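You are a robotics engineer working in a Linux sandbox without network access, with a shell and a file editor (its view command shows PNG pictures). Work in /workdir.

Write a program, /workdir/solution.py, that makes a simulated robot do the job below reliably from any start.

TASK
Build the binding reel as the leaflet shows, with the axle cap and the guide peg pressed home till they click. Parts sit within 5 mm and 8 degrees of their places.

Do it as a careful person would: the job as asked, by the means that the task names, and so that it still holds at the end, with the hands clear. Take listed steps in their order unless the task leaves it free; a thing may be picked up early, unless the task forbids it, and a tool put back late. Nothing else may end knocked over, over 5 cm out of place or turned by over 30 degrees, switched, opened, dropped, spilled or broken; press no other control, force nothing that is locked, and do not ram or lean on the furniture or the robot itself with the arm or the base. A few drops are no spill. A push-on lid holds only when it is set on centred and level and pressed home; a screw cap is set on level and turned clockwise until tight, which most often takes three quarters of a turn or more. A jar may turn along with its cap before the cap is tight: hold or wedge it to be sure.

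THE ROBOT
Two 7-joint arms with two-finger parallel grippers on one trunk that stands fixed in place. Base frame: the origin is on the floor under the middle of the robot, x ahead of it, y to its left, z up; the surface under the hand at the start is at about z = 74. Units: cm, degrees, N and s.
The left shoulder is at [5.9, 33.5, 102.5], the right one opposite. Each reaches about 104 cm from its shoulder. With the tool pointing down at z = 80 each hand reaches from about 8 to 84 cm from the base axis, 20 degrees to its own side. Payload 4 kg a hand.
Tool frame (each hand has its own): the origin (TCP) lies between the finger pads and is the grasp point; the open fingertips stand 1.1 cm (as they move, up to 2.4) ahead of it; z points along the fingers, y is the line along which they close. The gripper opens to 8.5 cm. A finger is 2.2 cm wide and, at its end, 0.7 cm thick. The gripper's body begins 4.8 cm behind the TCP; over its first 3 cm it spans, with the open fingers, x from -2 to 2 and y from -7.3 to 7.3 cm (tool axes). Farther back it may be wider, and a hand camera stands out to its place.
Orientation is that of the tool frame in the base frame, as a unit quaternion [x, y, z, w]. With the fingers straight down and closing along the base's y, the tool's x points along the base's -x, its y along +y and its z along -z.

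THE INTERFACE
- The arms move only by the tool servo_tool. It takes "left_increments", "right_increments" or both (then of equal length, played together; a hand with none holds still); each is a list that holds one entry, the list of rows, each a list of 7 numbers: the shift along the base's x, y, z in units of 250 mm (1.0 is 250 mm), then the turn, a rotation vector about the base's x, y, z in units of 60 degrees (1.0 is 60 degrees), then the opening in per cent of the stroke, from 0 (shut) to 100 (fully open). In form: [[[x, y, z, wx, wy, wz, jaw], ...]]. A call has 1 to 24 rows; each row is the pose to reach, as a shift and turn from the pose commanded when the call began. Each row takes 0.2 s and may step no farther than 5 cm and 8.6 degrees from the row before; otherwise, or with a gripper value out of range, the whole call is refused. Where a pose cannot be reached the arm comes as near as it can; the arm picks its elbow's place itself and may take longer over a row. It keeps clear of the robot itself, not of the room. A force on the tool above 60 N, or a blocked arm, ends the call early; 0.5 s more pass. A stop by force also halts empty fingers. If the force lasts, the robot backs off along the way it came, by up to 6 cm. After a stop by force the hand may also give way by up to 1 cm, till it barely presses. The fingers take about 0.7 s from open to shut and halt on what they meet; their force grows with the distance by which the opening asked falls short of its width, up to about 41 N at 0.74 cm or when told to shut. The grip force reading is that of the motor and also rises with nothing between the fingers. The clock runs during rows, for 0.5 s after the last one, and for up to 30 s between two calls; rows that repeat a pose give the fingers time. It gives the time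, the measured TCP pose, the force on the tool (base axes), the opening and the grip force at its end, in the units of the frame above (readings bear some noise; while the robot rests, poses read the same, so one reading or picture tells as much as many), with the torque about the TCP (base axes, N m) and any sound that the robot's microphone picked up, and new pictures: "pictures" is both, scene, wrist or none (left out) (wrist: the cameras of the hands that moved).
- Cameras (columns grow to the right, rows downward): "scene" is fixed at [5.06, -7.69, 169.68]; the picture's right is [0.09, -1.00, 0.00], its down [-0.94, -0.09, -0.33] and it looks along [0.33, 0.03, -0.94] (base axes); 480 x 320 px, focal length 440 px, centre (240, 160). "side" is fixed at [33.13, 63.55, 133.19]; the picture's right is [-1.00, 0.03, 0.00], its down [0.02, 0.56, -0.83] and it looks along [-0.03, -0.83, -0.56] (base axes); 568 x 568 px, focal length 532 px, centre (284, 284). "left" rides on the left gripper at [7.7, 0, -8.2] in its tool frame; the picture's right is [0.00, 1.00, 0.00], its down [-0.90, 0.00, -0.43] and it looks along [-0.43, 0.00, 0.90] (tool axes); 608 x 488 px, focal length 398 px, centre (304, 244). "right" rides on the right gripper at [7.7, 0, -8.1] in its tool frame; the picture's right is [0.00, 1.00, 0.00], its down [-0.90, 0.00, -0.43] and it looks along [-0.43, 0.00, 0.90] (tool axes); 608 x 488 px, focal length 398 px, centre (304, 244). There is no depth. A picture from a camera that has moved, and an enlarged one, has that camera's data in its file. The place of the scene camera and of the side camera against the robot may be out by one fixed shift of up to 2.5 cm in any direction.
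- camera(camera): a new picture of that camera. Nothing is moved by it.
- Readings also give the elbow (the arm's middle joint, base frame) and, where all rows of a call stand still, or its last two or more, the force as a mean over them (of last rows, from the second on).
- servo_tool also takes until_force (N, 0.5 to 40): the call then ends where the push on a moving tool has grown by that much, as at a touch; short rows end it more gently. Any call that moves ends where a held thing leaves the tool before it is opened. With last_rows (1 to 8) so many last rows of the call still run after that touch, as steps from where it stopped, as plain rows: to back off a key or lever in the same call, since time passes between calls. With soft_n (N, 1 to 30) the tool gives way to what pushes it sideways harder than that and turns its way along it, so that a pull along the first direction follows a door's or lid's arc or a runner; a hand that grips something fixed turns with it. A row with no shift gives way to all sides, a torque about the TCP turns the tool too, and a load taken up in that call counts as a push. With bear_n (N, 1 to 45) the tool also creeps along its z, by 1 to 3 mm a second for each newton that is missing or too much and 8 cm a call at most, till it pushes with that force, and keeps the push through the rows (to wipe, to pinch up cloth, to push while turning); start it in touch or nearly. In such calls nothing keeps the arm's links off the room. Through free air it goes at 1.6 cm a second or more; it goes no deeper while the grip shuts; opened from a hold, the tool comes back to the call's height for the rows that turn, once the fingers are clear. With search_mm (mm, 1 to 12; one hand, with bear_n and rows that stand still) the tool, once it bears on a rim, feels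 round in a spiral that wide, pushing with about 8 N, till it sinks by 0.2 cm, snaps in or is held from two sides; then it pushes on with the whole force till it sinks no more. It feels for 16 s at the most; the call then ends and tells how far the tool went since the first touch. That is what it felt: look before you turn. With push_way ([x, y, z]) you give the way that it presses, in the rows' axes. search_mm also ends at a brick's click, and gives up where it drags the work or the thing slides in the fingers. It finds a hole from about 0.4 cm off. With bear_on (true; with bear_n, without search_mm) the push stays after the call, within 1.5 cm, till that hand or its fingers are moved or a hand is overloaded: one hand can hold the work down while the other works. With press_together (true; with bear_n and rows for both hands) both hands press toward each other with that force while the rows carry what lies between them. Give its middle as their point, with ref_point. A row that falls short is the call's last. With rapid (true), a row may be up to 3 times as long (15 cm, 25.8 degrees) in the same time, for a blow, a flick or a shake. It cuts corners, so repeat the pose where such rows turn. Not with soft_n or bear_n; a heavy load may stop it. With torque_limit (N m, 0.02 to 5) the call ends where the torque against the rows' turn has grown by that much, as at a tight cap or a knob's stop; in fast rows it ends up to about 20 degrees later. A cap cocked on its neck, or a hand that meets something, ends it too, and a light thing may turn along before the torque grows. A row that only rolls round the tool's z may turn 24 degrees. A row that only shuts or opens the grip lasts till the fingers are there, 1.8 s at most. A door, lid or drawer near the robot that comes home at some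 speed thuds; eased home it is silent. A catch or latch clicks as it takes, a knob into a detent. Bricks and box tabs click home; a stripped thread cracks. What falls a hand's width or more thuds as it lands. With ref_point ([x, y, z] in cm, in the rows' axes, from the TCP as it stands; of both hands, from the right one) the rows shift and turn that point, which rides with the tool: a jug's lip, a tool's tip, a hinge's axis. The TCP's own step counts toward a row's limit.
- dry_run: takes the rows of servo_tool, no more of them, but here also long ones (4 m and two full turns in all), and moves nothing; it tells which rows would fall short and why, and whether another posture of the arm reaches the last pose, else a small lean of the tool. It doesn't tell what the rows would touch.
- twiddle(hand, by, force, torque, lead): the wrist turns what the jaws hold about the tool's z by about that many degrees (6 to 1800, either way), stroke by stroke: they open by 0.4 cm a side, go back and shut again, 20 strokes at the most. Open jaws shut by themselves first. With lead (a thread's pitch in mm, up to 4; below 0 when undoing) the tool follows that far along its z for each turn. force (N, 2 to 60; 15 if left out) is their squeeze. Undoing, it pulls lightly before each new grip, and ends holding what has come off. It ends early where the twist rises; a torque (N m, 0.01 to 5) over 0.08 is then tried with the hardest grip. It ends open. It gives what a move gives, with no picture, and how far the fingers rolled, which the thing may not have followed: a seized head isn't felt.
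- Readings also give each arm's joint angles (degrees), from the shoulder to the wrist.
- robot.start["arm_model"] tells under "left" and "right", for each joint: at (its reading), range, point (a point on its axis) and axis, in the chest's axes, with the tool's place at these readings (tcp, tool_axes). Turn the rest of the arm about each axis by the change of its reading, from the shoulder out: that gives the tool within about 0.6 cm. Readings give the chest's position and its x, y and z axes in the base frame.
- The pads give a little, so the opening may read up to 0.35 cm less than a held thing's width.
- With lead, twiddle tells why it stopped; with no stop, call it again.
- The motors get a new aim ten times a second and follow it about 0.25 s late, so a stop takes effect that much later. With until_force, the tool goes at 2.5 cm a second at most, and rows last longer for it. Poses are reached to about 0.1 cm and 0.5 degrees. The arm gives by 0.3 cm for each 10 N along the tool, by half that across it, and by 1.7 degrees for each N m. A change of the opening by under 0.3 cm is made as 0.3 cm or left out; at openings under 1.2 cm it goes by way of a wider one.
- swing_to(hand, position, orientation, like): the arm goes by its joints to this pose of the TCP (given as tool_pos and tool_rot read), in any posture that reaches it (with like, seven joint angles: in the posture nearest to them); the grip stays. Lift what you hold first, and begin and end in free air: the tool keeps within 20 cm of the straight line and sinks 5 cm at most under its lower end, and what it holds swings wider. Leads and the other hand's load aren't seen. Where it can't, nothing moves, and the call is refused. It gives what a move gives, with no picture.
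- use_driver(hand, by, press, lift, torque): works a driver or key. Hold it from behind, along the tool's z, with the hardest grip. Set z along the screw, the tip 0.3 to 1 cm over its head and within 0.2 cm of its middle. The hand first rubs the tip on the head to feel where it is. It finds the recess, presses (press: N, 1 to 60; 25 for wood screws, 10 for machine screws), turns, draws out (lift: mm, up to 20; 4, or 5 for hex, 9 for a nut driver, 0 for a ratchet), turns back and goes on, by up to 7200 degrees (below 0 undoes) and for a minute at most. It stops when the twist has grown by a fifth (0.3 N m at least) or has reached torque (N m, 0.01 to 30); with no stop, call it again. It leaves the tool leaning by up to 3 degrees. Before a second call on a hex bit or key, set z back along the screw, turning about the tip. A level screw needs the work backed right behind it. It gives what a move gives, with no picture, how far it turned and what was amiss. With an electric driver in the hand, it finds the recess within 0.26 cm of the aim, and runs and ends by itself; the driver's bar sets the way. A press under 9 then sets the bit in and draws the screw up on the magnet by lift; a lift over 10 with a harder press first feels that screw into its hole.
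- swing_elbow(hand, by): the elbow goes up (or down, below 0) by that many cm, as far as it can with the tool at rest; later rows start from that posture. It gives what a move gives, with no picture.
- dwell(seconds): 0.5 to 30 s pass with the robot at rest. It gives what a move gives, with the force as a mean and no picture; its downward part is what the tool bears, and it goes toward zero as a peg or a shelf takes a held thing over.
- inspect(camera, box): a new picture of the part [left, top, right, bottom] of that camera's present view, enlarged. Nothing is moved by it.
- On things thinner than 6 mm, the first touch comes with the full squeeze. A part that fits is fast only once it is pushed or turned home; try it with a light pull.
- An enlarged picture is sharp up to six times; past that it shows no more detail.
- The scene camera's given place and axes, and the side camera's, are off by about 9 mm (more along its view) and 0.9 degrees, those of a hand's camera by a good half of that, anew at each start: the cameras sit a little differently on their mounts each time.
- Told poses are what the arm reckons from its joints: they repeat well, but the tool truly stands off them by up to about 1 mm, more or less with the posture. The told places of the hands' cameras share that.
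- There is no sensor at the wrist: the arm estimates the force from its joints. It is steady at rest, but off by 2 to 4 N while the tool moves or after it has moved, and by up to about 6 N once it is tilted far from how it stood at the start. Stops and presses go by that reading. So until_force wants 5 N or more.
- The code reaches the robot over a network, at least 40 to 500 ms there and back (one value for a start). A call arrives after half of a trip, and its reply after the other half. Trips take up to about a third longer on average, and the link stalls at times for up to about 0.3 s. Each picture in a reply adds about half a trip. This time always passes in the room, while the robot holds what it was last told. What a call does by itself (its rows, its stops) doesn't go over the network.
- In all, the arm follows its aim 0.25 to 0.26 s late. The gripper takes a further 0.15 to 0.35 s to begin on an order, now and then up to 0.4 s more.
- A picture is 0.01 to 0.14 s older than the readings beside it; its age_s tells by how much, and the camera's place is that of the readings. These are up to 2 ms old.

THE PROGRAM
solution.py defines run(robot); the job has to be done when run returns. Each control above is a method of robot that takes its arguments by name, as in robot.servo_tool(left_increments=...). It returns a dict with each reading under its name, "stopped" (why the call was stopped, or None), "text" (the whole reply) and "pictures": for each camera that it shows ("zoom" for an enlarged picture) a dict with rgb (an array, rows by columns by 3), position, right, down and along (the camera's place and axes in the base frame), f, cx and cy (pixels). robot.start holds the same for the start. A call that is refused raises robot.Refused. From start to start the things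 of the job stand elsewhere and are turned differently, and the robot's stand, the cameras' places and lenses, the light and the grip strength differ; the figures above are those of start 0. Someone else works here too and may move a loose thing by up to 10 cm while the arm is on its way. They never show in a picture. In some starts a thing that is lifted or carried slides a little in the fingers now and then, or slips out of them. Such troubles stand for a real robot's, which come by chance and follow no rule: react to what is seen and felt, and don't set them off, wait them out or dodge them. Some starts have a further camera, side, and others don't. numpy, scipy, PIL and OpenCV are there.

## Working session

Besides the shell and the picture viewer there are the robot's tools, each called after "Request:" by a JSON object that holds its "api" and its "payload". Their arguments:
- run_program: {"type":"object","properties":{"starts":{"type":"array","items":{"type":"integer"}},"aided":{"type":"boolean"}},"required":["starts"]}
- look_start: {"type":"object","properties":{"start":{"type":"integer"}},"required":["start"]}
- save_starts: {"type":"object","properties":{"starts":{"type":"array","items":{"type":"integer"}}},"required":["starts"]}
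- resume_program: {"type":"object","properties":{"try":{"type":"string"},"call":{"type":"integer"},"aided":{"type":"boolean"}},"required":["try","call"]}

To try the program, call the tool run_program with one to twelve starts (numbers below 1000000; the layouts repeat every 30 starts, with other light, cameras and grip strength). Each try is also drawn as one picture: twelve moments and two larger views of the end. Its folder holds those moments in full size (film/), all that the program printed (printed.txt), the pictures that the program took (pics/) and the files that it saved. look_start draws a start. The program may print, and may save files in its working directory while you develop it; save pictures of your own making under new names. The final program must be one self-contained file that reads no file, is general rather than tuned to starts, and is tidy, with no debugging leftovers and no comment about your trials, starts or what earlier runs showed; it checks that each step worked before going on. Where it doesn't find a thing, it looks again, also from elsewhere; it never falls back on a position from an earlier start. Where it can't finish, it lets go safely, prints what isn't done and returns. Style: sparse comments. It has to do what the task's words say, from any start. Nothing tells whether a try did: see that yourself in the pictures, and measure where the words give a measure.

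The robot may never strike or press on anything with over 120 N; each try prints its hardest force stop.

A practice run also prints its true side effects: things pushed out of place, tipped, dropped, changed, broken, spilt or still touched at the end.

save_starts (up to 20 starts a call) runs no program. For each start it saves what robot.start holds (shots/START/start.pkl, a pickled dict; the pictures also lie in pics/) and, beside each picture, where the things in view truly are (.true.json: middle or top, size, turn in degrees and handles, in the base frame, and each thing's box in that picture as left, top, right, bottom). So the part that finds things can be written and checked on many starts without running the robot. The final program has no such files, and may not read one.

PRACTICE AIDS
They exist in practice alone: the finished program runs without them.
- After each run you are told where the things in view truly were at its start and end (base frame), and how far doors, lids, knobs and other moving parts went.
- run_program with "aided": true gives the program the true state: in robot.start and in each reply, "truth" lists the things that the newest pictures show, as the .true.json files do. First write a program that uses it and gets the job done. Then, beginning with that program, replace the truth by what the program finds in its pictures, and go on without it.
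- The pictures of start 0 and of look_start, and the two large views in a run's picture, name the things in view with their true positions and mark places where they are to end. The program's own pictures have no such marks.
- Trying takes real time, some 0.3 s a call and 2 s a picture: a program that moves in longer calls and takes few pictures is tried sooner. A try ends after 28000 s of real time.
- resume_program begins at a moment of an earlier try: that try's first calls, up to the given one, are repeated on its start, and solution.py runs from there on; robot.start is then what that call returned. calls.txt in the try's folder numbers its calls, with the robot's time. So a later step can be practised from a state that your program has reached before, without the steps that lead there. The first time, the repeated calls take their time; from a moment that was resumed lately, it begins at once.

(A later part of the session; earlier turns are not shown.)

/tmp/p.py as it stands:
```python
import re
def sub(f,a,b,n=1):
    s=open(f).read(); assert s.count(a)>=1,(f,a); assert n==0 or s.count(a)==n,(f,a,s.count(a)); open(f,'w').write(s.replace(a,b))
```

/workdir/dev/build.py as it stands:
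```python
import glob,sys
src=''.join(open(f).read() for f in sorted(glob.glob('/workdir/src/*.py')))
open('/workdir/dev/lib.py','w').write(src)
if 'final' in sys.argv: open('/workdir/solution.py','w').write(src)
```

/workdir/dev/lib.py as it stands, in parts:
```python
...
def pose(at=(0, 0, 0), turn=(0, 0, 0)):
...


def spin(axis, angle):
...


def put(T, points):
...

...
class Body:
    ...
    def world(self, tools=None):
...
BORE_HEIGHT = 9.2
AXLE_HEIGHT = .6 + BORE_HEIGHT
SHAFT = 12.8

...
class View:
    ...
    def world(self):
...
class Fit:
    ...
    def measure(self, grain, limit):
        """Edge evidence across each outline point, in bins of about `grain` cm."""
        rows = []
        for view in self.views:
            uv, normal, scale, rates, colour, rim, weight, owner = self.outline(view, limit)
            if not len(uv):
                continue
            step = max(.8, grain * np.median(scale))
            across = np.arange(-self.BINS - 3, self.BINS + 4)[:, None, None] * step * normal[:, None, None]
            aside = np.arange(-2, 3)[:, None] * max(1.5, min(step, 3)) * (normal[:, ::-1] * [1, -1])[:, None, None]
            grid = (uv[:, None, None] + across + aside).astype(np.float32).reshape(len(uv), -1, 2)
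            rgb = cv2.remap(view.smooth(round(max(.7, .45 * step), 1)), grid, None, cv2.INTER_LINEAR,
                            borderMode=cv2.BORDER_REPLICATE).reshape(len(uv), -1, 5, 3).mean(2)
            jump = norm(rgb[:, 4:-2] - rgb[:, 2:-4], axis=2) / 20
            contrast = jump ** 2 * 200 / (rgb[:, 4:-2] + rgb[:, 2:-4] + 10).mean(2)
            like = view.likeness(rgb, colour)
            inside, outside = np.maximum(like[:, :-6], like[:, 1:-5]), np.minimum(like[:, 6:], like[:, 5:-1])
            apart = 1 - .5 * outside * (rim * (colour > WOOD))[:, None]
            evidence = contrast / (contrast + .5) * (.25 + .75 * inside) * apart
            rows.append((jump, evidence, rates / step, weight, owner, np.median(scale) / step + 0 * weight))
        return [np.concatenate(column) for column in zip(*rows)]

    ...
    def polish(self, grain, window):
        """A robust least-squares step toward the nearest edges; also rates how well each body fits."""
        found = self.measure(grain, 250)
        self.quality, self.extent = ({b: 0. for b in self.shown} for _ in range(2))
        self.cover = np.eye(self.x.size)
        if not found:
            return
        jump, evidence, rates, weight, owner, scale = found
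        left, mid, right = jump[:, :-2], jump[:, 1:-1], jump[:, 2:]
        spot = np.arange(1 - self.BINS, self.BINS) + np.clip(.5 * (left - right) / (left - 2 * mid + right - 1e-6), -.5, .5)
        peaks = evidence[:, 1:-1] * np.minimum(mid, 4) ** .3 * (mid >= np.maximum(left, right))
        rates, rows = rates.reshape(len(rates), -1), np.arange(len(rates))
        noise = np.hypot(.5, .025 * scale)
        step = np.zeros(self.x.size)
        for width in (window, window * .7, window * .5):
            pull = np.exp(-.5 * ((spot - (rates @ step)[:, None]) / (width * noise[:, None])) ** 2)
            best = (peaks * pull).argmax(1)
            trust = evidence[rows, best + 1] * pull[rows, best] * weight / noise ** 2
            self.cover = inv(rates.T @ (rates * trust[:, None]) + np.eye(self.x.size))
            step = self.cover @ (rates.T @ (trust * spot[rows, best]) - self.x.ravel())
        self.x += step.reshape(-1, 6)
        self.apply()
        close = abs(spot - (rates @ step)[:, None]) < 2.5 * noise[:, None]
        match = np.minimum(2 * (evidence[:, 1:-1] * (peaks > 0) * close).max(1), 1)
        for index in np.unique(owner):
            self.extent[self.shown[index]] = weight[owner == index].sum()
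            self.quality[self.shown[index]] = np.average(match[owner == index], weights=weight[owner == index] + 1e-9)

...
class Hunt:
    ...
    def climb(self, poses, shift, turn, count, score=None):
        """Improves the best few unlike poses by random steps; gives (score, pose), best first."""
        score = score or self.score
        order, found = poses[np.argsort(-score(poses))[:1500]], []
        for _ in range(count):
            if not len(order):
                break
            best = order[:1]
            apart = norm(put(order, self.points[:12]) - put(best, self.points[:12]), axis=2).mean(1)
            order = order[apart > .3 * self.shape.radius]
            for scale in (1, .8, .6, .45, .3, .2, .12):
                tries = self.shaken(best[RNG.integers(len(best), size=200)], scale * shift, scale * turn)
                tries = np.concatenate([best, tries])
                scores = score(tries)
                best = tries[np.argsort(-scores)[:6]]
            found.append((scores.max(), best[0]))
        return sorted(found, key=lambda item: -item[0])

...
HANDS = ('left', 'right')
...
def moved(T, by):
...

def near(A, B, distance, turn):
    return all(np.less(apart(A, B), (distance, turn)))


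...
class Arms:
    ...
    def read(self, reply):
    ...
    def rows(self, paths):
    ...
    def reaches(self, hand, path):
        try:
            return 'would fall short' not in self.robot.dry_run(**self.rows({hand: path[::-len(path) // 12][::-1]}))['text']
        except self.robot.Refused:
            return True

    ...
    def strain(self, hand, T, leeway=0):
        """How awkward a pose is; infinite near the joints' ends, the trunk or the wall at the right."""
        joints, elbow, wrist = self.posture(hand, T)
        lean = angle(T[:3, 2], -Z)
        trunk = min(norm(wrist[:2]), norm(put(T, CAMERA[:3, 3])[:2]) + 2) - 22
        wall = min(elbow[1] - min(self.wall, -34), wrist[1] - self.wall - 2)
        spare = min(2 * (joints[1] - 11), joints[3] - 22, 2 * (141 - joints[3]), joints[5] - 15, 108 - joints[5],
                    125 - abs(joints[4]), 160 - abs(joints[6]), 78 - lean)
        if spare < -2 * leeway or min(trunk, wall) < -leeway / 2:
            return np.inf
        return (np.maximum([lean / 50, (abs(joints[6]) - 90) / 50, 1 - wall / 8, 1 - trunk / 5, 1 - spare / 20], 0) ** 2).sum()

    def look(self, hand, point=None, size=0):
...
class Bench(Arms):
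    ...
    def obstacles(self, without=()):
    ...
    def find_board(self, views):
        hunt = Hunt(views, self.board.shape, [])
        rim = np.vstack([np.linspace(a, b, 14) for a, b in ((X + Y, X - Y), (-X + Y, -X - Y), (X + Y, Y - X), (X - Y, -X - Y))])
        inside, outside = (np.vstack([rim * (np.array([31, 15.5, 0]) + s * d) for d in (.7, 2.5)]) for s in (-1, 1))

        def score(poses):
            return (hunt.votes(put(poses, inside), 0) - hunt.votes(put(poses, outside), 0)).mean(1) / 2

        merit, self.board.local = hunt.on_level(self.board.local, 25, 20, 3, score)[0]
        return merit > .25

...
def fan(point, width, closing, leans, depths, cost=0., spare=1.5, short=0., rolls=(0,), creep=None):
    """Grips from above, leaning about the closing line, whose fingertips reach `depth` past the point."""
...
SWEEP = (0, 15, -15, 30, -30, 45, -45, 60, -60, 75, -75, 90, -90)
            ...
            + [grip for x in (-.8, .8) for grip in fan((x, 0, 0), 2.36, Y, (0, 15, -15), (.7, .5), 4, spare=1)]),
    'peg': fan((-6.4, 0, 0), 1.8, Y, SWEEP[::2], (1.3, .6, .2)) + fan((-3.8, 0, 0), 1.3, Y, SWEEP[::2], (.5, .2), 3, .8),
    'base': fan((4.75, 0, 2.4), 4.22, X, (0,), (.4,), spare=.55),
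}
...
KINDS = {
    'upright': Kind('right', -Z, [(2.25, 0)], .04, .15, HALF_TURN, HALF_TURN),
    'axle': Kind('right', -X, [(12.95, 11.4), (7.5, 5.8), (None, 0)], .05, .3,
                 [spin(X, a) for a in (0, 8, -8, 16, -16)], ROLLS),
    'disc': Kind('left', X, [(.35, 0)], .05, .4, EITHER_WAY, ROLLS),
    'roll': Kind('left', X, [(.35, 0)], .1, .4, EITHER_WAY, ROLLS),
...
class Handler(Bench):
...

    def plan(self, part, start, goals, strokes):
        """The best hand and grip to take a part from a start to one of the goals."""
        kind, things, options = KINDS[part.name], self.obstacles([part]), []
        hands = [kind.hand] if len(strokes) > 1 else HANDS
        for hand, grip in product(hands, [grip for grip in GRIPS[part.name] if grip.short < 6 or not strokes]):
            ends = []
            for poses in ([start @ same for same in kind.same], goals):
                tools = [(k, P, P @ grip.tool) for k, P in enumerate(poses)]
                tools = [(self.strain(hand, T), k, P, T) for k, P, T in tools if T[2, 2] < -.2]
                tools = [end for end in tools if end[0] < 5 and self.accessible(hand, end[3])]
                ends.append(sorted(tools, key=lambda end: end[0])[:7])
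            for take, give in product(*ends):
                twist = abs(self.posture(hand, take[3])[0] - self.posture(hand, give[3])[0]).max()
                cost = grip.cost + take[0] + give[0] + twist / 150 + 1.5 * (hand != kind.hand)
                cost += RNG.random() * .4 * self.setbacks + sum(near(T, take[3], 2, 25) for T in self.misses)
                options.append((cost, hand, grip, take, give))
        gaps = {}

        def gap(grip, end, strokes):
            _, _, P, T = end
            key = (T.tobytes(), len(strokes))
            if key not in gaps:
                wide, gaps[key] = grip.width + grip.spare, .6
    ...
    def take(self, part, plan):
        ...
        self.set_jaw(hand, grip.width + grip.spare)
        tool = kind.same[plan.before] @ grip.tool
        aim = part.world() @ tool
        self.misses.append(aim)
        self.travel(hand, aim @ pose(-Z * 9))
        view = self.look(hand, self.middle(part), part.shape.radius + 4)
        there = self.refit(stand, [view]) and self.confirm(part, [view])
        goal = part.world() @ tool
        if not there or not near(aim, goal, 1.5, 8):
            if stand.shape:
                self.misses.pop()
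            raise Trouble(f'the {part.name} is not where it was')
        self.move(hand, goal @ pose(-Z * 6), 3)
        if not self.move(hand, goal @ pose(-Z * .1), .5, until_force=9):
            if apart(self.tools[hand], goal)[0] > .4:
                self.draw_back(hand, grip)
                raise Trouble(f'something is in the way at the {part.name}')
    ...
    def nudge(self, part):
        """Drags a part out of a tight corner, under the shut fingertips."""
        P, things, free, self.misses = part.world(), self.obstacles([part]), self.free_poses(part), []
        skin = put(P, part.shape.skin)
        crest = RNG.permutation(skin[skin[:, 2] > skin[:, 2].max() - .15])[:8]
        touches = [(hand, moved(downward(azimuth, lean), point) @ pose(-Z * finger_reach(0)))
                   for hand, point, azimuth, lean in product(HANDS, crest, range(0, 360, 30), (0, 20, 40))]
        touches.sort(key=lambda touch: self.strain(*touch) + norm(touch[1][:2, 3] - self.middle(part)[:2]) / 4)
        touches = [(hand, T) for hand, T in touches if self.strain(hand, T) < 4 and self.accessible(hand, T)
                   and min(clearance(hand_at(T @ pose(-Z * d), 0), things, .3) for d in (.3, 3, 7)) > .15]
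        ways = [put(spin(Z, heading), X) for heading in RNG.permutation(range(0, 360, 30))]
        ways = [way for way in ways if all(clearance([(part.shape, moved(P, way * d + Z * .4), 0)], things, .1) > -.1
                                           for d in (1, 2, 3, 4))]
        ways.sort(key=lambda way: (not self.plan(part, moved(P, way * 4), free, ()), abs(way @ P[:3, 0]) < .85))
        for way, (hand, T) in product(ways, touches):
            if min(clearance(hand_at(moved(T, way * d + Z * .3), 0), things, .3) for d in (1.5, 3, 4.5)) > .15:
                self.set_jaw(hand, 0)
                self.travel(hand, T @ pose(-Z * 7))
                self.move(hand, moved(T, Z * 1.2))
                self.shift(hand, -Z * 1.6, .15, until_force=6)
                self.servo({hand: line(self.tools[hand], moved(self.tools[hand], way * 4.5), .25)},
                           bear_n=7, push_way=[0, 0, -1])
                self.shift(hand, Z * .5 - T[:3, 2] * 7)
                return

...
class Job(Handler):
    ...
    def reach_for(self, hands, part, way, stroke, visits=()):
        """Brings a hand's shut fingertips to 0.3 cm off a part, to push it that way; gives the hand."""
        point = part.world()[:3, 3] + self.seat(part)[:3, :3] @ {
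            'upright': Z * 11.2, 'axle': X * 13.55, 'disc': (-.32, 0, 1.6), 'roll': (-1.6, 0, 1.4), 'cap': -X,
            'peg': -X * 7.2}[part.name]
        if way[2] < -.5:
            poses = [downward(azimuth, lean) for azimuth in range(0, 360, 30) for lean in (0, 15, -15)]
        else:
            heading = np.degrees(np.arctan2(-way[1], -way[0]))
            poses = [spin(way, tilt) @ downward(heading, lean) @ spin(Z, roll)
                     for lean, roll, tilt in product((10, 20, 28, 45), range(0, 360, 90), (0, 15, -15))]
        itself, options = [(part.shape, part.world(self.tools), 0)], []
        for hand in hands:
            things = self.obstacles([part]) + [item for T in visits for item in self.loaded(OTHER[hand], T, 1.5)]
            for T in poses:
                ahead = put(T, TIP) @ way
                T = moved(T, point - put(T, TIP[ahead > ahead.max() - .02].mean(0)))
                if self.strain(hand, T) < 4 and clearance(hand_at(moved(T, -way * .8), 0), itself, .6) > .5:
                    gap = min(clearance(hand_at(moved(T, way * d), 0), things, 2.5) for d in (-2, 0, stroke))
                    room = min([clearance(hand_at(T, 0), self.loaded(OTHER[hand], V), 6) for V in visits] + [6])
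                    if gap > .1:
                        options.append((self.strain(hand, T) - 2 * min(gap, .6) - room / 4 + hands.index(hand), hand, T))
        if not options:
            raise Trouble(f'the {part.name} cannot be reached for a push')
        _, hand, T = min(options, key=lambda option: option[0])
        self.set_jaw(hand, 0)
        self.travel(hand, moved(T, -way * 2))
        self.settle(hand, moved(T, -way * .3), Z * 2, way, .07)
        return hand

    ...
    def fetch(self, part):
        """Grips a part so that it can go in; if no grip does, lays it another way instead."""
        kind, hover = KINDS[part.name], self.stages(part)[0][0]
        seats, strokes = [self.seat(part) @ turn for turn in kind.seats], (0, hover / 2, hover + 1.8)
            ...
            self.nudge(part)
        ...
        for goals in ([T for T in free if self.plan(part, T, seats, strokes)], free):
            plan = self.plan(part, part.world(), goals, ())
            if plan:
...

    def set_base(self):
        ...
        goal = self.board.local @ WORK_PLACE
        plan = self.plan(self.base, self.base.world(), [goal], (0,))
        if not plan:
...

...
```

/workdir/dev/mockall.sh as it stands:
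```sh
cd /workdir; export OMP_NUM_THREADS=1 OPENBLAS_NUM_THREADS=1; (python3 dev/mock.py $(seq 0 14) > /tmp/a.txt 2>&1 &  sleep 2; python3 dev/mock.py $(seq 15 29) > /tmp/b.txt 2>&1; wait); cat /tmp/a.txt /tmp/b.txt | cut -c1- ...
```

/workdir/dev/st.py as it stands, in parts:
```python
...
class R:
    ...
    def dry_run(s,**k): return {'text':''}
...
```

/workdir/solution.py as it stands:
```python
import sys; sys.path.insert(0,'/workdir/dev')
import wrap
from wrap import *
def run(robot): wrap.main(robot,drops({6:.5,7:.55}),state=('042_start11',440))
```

```bash
cd /workdir && sed -n '1,78p' src/a_geom.py; sed -n '/^def upright_points/,$p' src/a_geom.py; sed -n '1,/^class Fit/p' src/b_vision.py
```

```text
"""Build the binding reel. Units are cm and degrees; poses are 4 x 4 matrices."""
from collections import namedtuple
from functools import lru_cache
from itertools import product

import cv2
import numpy as np
from numpy.linalg import inv, norm
from scipy.spatial import ConvexHull
from scipy.spatial.transform import Rotation

X, Y, Z = np.eye(3)
RNG = np.random.default_rng(0)


# ---------------------------------------------------------------- geometry

def pose(at=(0, 0, 0), turn=(0, 0, 0)):
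    T = np.eye(4)
    T[:3, :3] = Rotation.from_rotvec(turn, degrees=True).as_matrix()
    T[:3, 3] = at
    return T


def spin(axis, angle):
    return pose(turn=axis * angle)


def put(T, points):
    return np.asarray(points, float) @ np.swapaxes(T[..., :3, :3], -1, -2) + (
        T[:3, 3] if T.ndim == 2 else T[:, None, :3, 3])


def turn_of(T):
    return Rotation.from_matrix(T[:3, :3]).as_rotvec(degrees=True)


def unit(v):
    return v / (norm(v, axis=-1, keepdims=True) + 1e-12)


def angle(a, b):
    return np.degrees(np.arccos(np.clip(unit(a) @ unit(b), -1, 1)))


def turn_onto(a, b):
    return unit(np.cross(a, b)) * angle(a, b)


def yaw_of(T):
    return np.degrees(np.arctan2(T[1, 0], T[0, 0]))


def roll_of(T):
    return np.degrees(np.arctan2(T[2, 1], T[1, 1]))


def box(sx, sy, sz, x=0, y=0, z=0):
    """Corners of a box that stands on (x, y, z)."""
    return np.array([[x + i * sx / 2, y + j * sy / 2, z + k * sz]
                     for i in (-1, 1) for j in (-1, 1) for k in (0, 1)])


def ring(x, r, z=0, n=32):
    """Circle round the x axis."""
    a = (np.arange(n) + .5) * 2 * np.pi / n
    r = r * (1 + (np.pi / n) ** 2 / 3)
    return np.c_[np.full(n, x), r * np.cos(a), z + r * np.sin(a)]


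def lathe(*profile, z=0, n=32):
    return np.vstack([ring(x, r, z, n) for x, r in profile])


def oblong(x, z, sx, sy):
    return box(sx, sy, 0, x, 0, z)[[0, 2, 6, 4]]


def upright_points():
    a = np.radians(np.linspace(0, 90, 7))
    side = np.vstack([[2.5, 0], np.c_[.9 + 1.6 * np.cos(a), 9.6 + 1.6 * np.sin(a)]])
    return np.array([[x, s * y, z] for x in (-.585, .585) for s in (-1, 1) for y, z in side])


def drum(half, r, bevel, n):
    return lathe((-half, r - bevel), (bevel - half, r), (half - bevel, r), (half, r - bevel), n=n)


def bores(x, r, colour, z=0):
    return [(ring(s * x, r, z, 20), s * X, colour) for s in (-1, 1)]


# Round parts lie along x; the axle's and the peg's origin is the tip, the cap opens toward +x.
SHAPES = {
    'board': Shape([(box(62, 31, .8, z=-.8), BLUE)], pitch=1, grain=2.5),
    'base': Shape([(box(20, 15, 2.6), BROWN)],
                  [(oblong(x, 2.6, 1.28, 5.07), Z, BROWN) for x in SLOTS]
                  + [(put(pose(PEG_HOLE) @ STAND_UP, ring(0, .41, n=20)), Z, BROWN)], grain=1),
    'upright holder': Shape([(box(11, 7, 1.6), WOOD)], [(oblong(x, 1.6, 1.35, 5.15), Z, WOOD) for x in (-2.8, 2.8)]),
    'axle rest': Shape([(box(11.5, 5, .8), WOOD)] + [(box(1, 2.8, 5.6, x, 0, .8), WOOD) for x in (-4.85, 4.85)]),
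    'disc holder': Shape([(box(7.5, 9, 2.6), WOOD)]),
    'roll rest': Shape([(box(15, 5, .8), WOOD)] + [(box(2.8, .62, .3, x, side * y, .8), WOOD)
                                                   for x, y in ((-4, 1.95), (4, 1.23)) for side in (-1, 1)]),
    'peg holder': Shape([(box(4, 4, 2), WOOD)]),
    'leaflet': Shape([(np.array([[x, y, z] for x in (-36, 36) for y, z in ((18, 0), (26, 26), (42, 0))]), BLACK)],
                     pitch=9, grain=9),
    'table': Shape([(box(200, 200, 5, z=-5.8), WOOD)], pitch=99, grain=99),
    'upright': Shape([(upright_points(), WOOD)], bores(.585, .56, WOOD, BORE_HEIGHT)),
    'axle': Shape([(lathe((0, .32), (.24, .5), (SHAFT, .5)), STEEL),
                   (np.vstack([lathe((SHAFT, r), (13.55, r), z=z) for r, z in ((1.05, 0), (.84, -4))]), STEEL),
                   (lathe((13.55, .59), (15.9, .8), (16.55, .7), (16.8, .45), z=-4, n=20), RED)], grain=.4),
    'disc': Shape([(drum(.32, 4.45, .07, 64), TEAL)], bores(.32, .6, TEAL)),
    'roll': Shape([(drum(1.6, 2.75, .1, 48), CORAL)], bores(1.6, .83, CORAL)),
    'cap': Shape([(lathe((-1, .98), (-.94, 1.12), (-.8, 1.18), (.92, 1.18), (1, 1.1)), RED)],
                 bores(1, .5, RED)[1:], grain=.4),
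    'peg': Shape([(lathe((0, .28), (-.17, .4), (-1.4, .4), n=24), WOOD),
                  (lathe((-1.4, .8), (-1.8, .8), (-2.35, .58), n=24), WOOD),
                  (lathe((-1.8, .65), (-6.2, .65), n=24), WOOD),
                  (lathe((-5.6, .58), (-6.05, .86), (-6.4, .9), (-6.8, .83), (-7.1, .62), (-7.2, .35), n=24), WOOD)],
                 grain=.4),
}


# ---------------------------------------------------------------- the hands' shape

def finger_reach(opening):
    return 2.4 - 1.3 * (opening / 8.5) ** 2


def slab(half, *outline):
    return np.array([[x, y, z] for x in (-half, half) for y, z in outline])


@lru_cache(None)
def fingers(opening):
    w, e = opening / 2, finger_reach(opening)
    pad = np.vstack([slab(1.1, (w, e - .3), (w + .8, e - .3), (w + 1.45, e - 1.3), (w + 1.45, e - 3.75), (w, e - 3.75)),
                     slab(.8, (w, e), (w + .7, e))])
    link = slab(1.35, (w + .2, e - 3.75), (w + 1.9, e - 3.4), (w + 3.2, e - 5), (w / 2 + 4.9, -8.7), (3.5, -9))
    knuckle = slab(1.95, (w + .2, e - 4.3), (w + .8, e - 3.85), (w + 1.4, e - 4.5), (2, -8), (.7, -7.5))
    return Shape([(part * [1, s, 1], BLACK) for s in (-1, 1) for part in (pad, link, knuckle)], pitch=9, grain=.5)


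WRIST = Shape([(points, BLACK) for points in (
    np.vstack([slab(1.6, (-3.8, -6.3), (3.8, -6.3)), put(STAND_UP, lathe((10, 3.8), (14, 3.8), n=12))]),
    put(STAND_UP, lathe((14, 4.7), (35, 4.9), n=12)),
    put(pose((7.7, 0, -8.15), Y * -25.5), box(3, 4.6, 2.7, z=-2.9)), box(5, 2, 2, 6, 0, -13),
    box(4.2, 9.2, 2.6, 5.6, 0, -16.2), box(2, 3.8, 3.9, -4.3, 0, -12.1))], pitch=9, grain=1.2)
CAMERA = pose((7.7, 0, -8.15), Y * -25.5) @ spin(Z, 90)


# ---------------------------------------------------------------- seeing

# Per colour: mean and spread of its warmth and of its tint toward magenta.
COLOURS = np.array([[-.265, .005, .06, .035], [.2, .01, .06, .035], [.175, -.055, .055, .025], [-.22, -.28, .09, .11],
                    [.28, .155, .06, .045], [.47, .42, .13, .13], [0, -.01, .08, .035]])


class Lens:
    """What is learnt about a hand's camera: how it sits on its mount, and its colour cast."""

    def __init__(self):
        self.local, self.cast = np.eye(4), np.zeros(2)


class View:
    """One picture, with the hands as they stood when it was taken."""

    def __init__(self, picture, lens, hand, tools, openings):
        self.rgb, self.lens, self.hand = picture['rgb'], lens, hand
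        self.tools, self.openings = dict(tools), dict(openings)
        self.f, self.centre = picture['f'], np.array([picture['cx'], picture['cy']]) - .5
        self.size = np.array(self.rgb.shape[1::-1])
        axes = np.array([picture[k] for k in ('right', 'down', 'along')]).T
        self.told = pose(picture['position'], Rotation.from_matrix(axes).as_rotvec(degrees=True))
        self.local = np.eye(4)
        self.cache = {}

    def world(self):
        return self.told @ self.lens.local @ self.local

    def project(self, points):
        q = put(inv(self.world()), points)
        return q[..., :2] / np.maximum(q[..., 2:], .1) * self.f + self.centre, q[..., 2]

    def smooth(self, blur):
        if blur not in self.cache:
            self.cache[blur] = cv2.GaussianBlur(self.rgb.astype(np.float32), (0, 0), blur)
        return self.cache[blur]

    def chroma(self, rgb):
        return np.log(rgb + 2) @ np.float32([[.5, .5], [0, -1], [-.5, .5]]) - self.lens.cast

    def likeness(self, rgb, colours):
        """0 to 1: how well each row of pixels may be of that row's colour."""
        model = COLOURS[colours][:, None]
        return 1 / (1 + (((self.chroma(rgb) - model[..., :2]) / model[..., 2:]) ** 2).sum(-1) ** 3 / 900)

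    def shares(self):
        """For each pixel, the odds of each colour; black counts as none."""
        rgb = self.smooth(1.2)
        off = (((self.chroma(rgb)[..., None, :] - COLOURS[:, :2]) / COLOURS[:, 2:]) ** 2).sum(-1)
        odds = (1 + off / 6) ** -4 / np.sqrt(COLOURS[:, 2:].prod(1))
        return odds / odds.sum(-1, keepdims=True) * np.clip(rgb.max(-1, keepdims=True) / 15 - 2, 0, 1)

    def mask(self, things):
        mask = np.zeros(self.rgb.shape[:2], np.uint8)
        for shape, T in things:
            for hull in shape.hulls:
                uv, depth = self.project(put(T, hull))
                if depth.max() > 2:
                    cv2.fillConvexPoly(mask, cv2.convexHull(uv.round().astype(np.int32)), 1)
        return cv2.dilate(mask, np.ones((3, 3))) > 0

    def blockers(self, bodies):
        found = [(b.shape, b.world(self.tools), -.03) for b in bodies]
        for hand, tool in self.tools.items():
            found.append((fingers(round(self.openings[hand], 1)), tool, .12))
            if hand != self.hand:
                found.append((WRIST, tool, .5))
        return found

    def shows(self, points, bodies):
        uv, depth = self.project(points)
        seen = (depth > 3) & (uv > 4).all(1) & (uv < self.size - 5).all(1)
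        eye = self.world()[:3, 3]
        for shape, T, grow in self.blockers(bodies):
            if seen.any():
                back = inv(T)
                seen[seen] = ~shape.hides(put(back, points[seen]), put(back, eye), grow)
        return seen


def motion(T, points):
    """How points move with a shift (cm) and a turn (degrees) of the frame T in its own axes."""
    axes = T[:3, :3].T
    swing = np.cross(axes, (points - T[:3, 3])[:, None]) * np.pi / 180
    return np.concatenate([np.broadcast_to(axes, swing.shape), swing], 1)


class Fit:
```

```bash
cd /workdir && python3 - <<'E'
import ast,re,collections
src=open('dev/lib.py').read(); t=ast.parse(src)
names=collections.Counter(re.findall(r'[A-Za-z_]\w*',src))
defs=[n.name for n in ast.walk(t) if isinstance(n,(ast.FunctionDef,ast.ClassDef))]+[x.id for n in t.body if isinstance(n,ast.Assign) for tg in n.targets for x in ast.walk(tg) if isinstance(x,ast.Name)]
print('unused',[d for d in defs if names[d]<2])
attrs=collections.Counter((n.attr,type(n.ctx).__name__) for n in ast.walk(t) if isinstance(n,ast.Attribute))
print('attr never read',[a for a,c in attrs if c=='Store' and (a,'Load') not in attrs])
for f in ast.walk(t):
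    if isinstance(f,ast.FunctionDef):
        st={n.id for n in ast.walk(f) if isinstance(n,ast.Name) and isinstance(n.ctx,ast.Store)}|{a.arg for a in f.args.args}
        ld={n.id for n in ast.walk(f) if isinstance(n,ast.Name) and isinstance(n.ctx,ast.Load)}
        u=st-ld-{'_','self'}
        if u: print('local unused',f.name,u)
        sh=st&(set(d.name for d in t.body if isinstance(d,ast.FunctionDef)))
        if sh: print('shadows',f.name,sh)
for i,l in enumerate(src.split('\n')):
    if len(l)>120: print(len(l),l.strip()[:90])
E
```

```text
unused ['AXLE_HEIGHT']
attr never read []
shadows spin {'angle'}
shadows hides {'near'}
shadows gap {'near'}
shadows measure {'grid', 'apart'}
shadows climb {'apart'}
shadows on_level {'near'}
124 spot = np.arange(1 - self.BINS, self.BINS) + np.clip(.5 * (left - right) / (left - 2 * mid
124 return 'would fall short' not in self.robot.dry_run(**self.rows({hand: path[::-len(path) /
127 return (np.maximum([lean / 50, (abs(joints[6]) - 90) / 50, 1 - wall / 8, 1 - trunk / 5, 1 
128 rim = np.vstack([np.linspace(a, b, 14) for a, b in ((X + Y, X - Y), (-X + Y, -X - Y), (X +
121 'peg': fan((-6.4, 0, 0), 1.8, Y, SWEEP[::2], (1.3, .6, .2)) + fan((-3.8, 0, 0), 1.3, Y, SW
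121 options.append((self.strain(hand, T) - 2 * min(gap, .6) - room / 4 + hands.index(hand), ha
```

```bash
cd /workdir && grep -o "passed its limit at [0-9]* N" runs/*/trace.txt | sort -u | sed 's/runs.//; s/.trace.txt:passed its limit at//' | tr '\n' ';'; cat > /tmp/e7.py <<'E'
exec(open('/tmp/p.py').read())
A,V,C,B,G,J=('src/%s.py'%n for n in ('a_geom','b_vision','c_arm','d_bench','e_grip','f_job'))
sub(A,"AXLE_HEIGHT = .6 + BORE_HEIGHT\n","")
sub(A,"def spin(axis, angle):\n    return pose(turn=axis * angle)","def spin(axis, degrees):\n    return pose(turn=axis * degrees)")
sub(C,"def near(A","def close_to(A")
sub(G,"not near(aim","not close_to(aim"); sub(G,"sum(near(T,","sum(close_to(T,")
sub(V,"            grid = (uv[","            probes = (uv["); sub(V,"1)), grid, None","1)), probes, None")
sub(V,"            apart = 1 - .5 * outside","            distinct = 1 - .5 * outside"); sub(V,"* inside) * apart","* inside) * distinct")
sub(V,"            apart = norm(put(order","            distance = norm(put(order"); sub(V,"order[apart >","order[distance >")
sub(V,"""        spot = np.arange(1 - self.BINS, self.BINS) + np.clip(.5 * (left - right) / (left - 2 * mid + right - 1e-6), -.5, .5)
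""","""        vertex = np.clip(.5 * (left - right) / (left - 2 * mid + right - 1e-6), -.5, .5)
        spot = np.arange(1 - self.BINS, self.BINS) + vertex
""")
sub(C,"""        try:
            return 'would fall short' not in self.robot.dry_run(**self.rows({hand: path[::-len(path) // 12][::-1]}))['text']
""","""        thinned = path[::-len(path) // 12][::-1]
        try:
            return 'would fall short' not in self.robot.dry_run(**self.rows({hand: thinned}))['text']
""")
sub(C,"""        return (np.maximum([lean / 50, (abs(joints[6]) - 90) / 50, 1 - wall / 8, 1 - trunk / 5, 1 - spare / 20], 0) ** 2).sum()
""","""        strains = [lean / 50, (abs(joints[6]) - 90) / 50, 1 - wall / 8, 1 - trunk / 5, 1 - spare / 20]
        return (np.maximum(strains, 0) ** 2).sum()
""")
sub(B,"""        rim = np.vstack([np.linspace(a, b, 14) for a, b in ((X + Y, X - Y), (-X + Y, -X - Y), (X + Y, Y - X), (X - Y, -X - Y))])
""","""        rim = np.vstack([np.linspace(out - along, out + along, 14) for out, along in ((X, Y), (-X, Y), (Y, X), (-Y, X))])
""".replace("out - along, out + along, 14) for out, along","a - b, a + b, 14) for a, b"))
sub(G,"""    'peg': fan((-6.4, 0, 0), 1.8, Y, SWEEP[::2], (1.3, .6, .2)) + fan((-3.8, 0, 0), 1.3, Y, SWEEP[::2], (.5, .2), 3, .8),
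""","""    'peg': (fan((-6.4, 0, 0), 1.8, Y, SWEEP[::2], (1.3, .6, .2))
            + fan((-3.8, 0, 0), 1.3, Y, SWEEP[::2], (.5, .2), 3, .8)),
""")
sub(J,"""                        options.append((self.strain(hand, T) - 2 * min(gap, .6) - room / 4 + hands.index(hand), hand, T))
""","""                        cost = self.strain(hand, T) - 2 * min(gap, .6) - room / 4 + hands.index(hand)
                        options.append((cost, hand, T))
""")
sub(G,'''    def plan(self, part, start, goals, strokes):
        """The best hand and grip to take a part from a start to one of the goals."""
        kind, things, options = KINDS[part.name], self.obstacles([part]), []
        hands = [kind.hand] if len(strokes) > 1 else HANDS
''','''    def plan(self, part, start, goals, strokes=()):
        """The best hand and grip to take a part from a start to one of the goals; with strokes, to mount it there."""
        kind, things, options = KINDS[part.name], self.obstacles([part]), []
        hands = [kind.hand] if strokes else HANDS
''')
sub(G,"moved(P, way * 4), free, ())","moved(P, way * 4), free)")
sub(J,"part.world(), goals, ())","part.world(), goals)")
sub(J,"[goal], (0,))","[goal])")
E
python3 /tmp/e7.py && python3 dev/build.py && awk 'length>120' dev/lib.py; bash dev/mockall.sh | sort | uniq -c
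```

```text
022_start4 60 N;040_start15 79 N;042_start21 60 N;      1       1 base plan(left c0.0 w4.2)
      1       1 base plan(right c0.0 w4.2)
      1      30 axle plan(right c0.0 w2.1)
      1      30 cap plan(left c0.5 w2.4)
      1      30 peg plan(left c0.0 w1.8)
      1      30 roll plan(left c0.0 w5.5)
      1      60 disc plan(left c0.0 w0.6)
      1      60 upright plan(right c0.0 w5.0)
      1 /tmp/mock0.txt:8 /tmp/mock1.txt:8 /tmp/mock2.txt:8 /tmp/mock3.txt:8 /tmp/mock4.txt:8 /tmp/mock5.txt:8 /tmp/mock6.txt:8 /tmp/mock7.txt:8 /tmp/mock8.txt:8 /tmp/mock9.txt:8 
     30 The reel is built.
```

```bash
cd /workdir && python3 dev/build.py final && cp solution.py dev/final_v1.py && python3 -c "import solution" && wc -l solution.py && grep -n "open(\|pickle\|import " solution.py; ls runs/042_start21
```

```text
1856 solution.py
2:from collections import namedtuple
3:from functools import lru_cache
4:from itertools import product
6:import cv2
7:import numpy as np
8:from numpy.linalg import inv, norm
9:from scipy.spatial import ConvexHull
10:from scipy.spatial.transform import Rotation
calls.txt
film
film.png
fits
pics
printed.txt
solution.py
trace.txt
```

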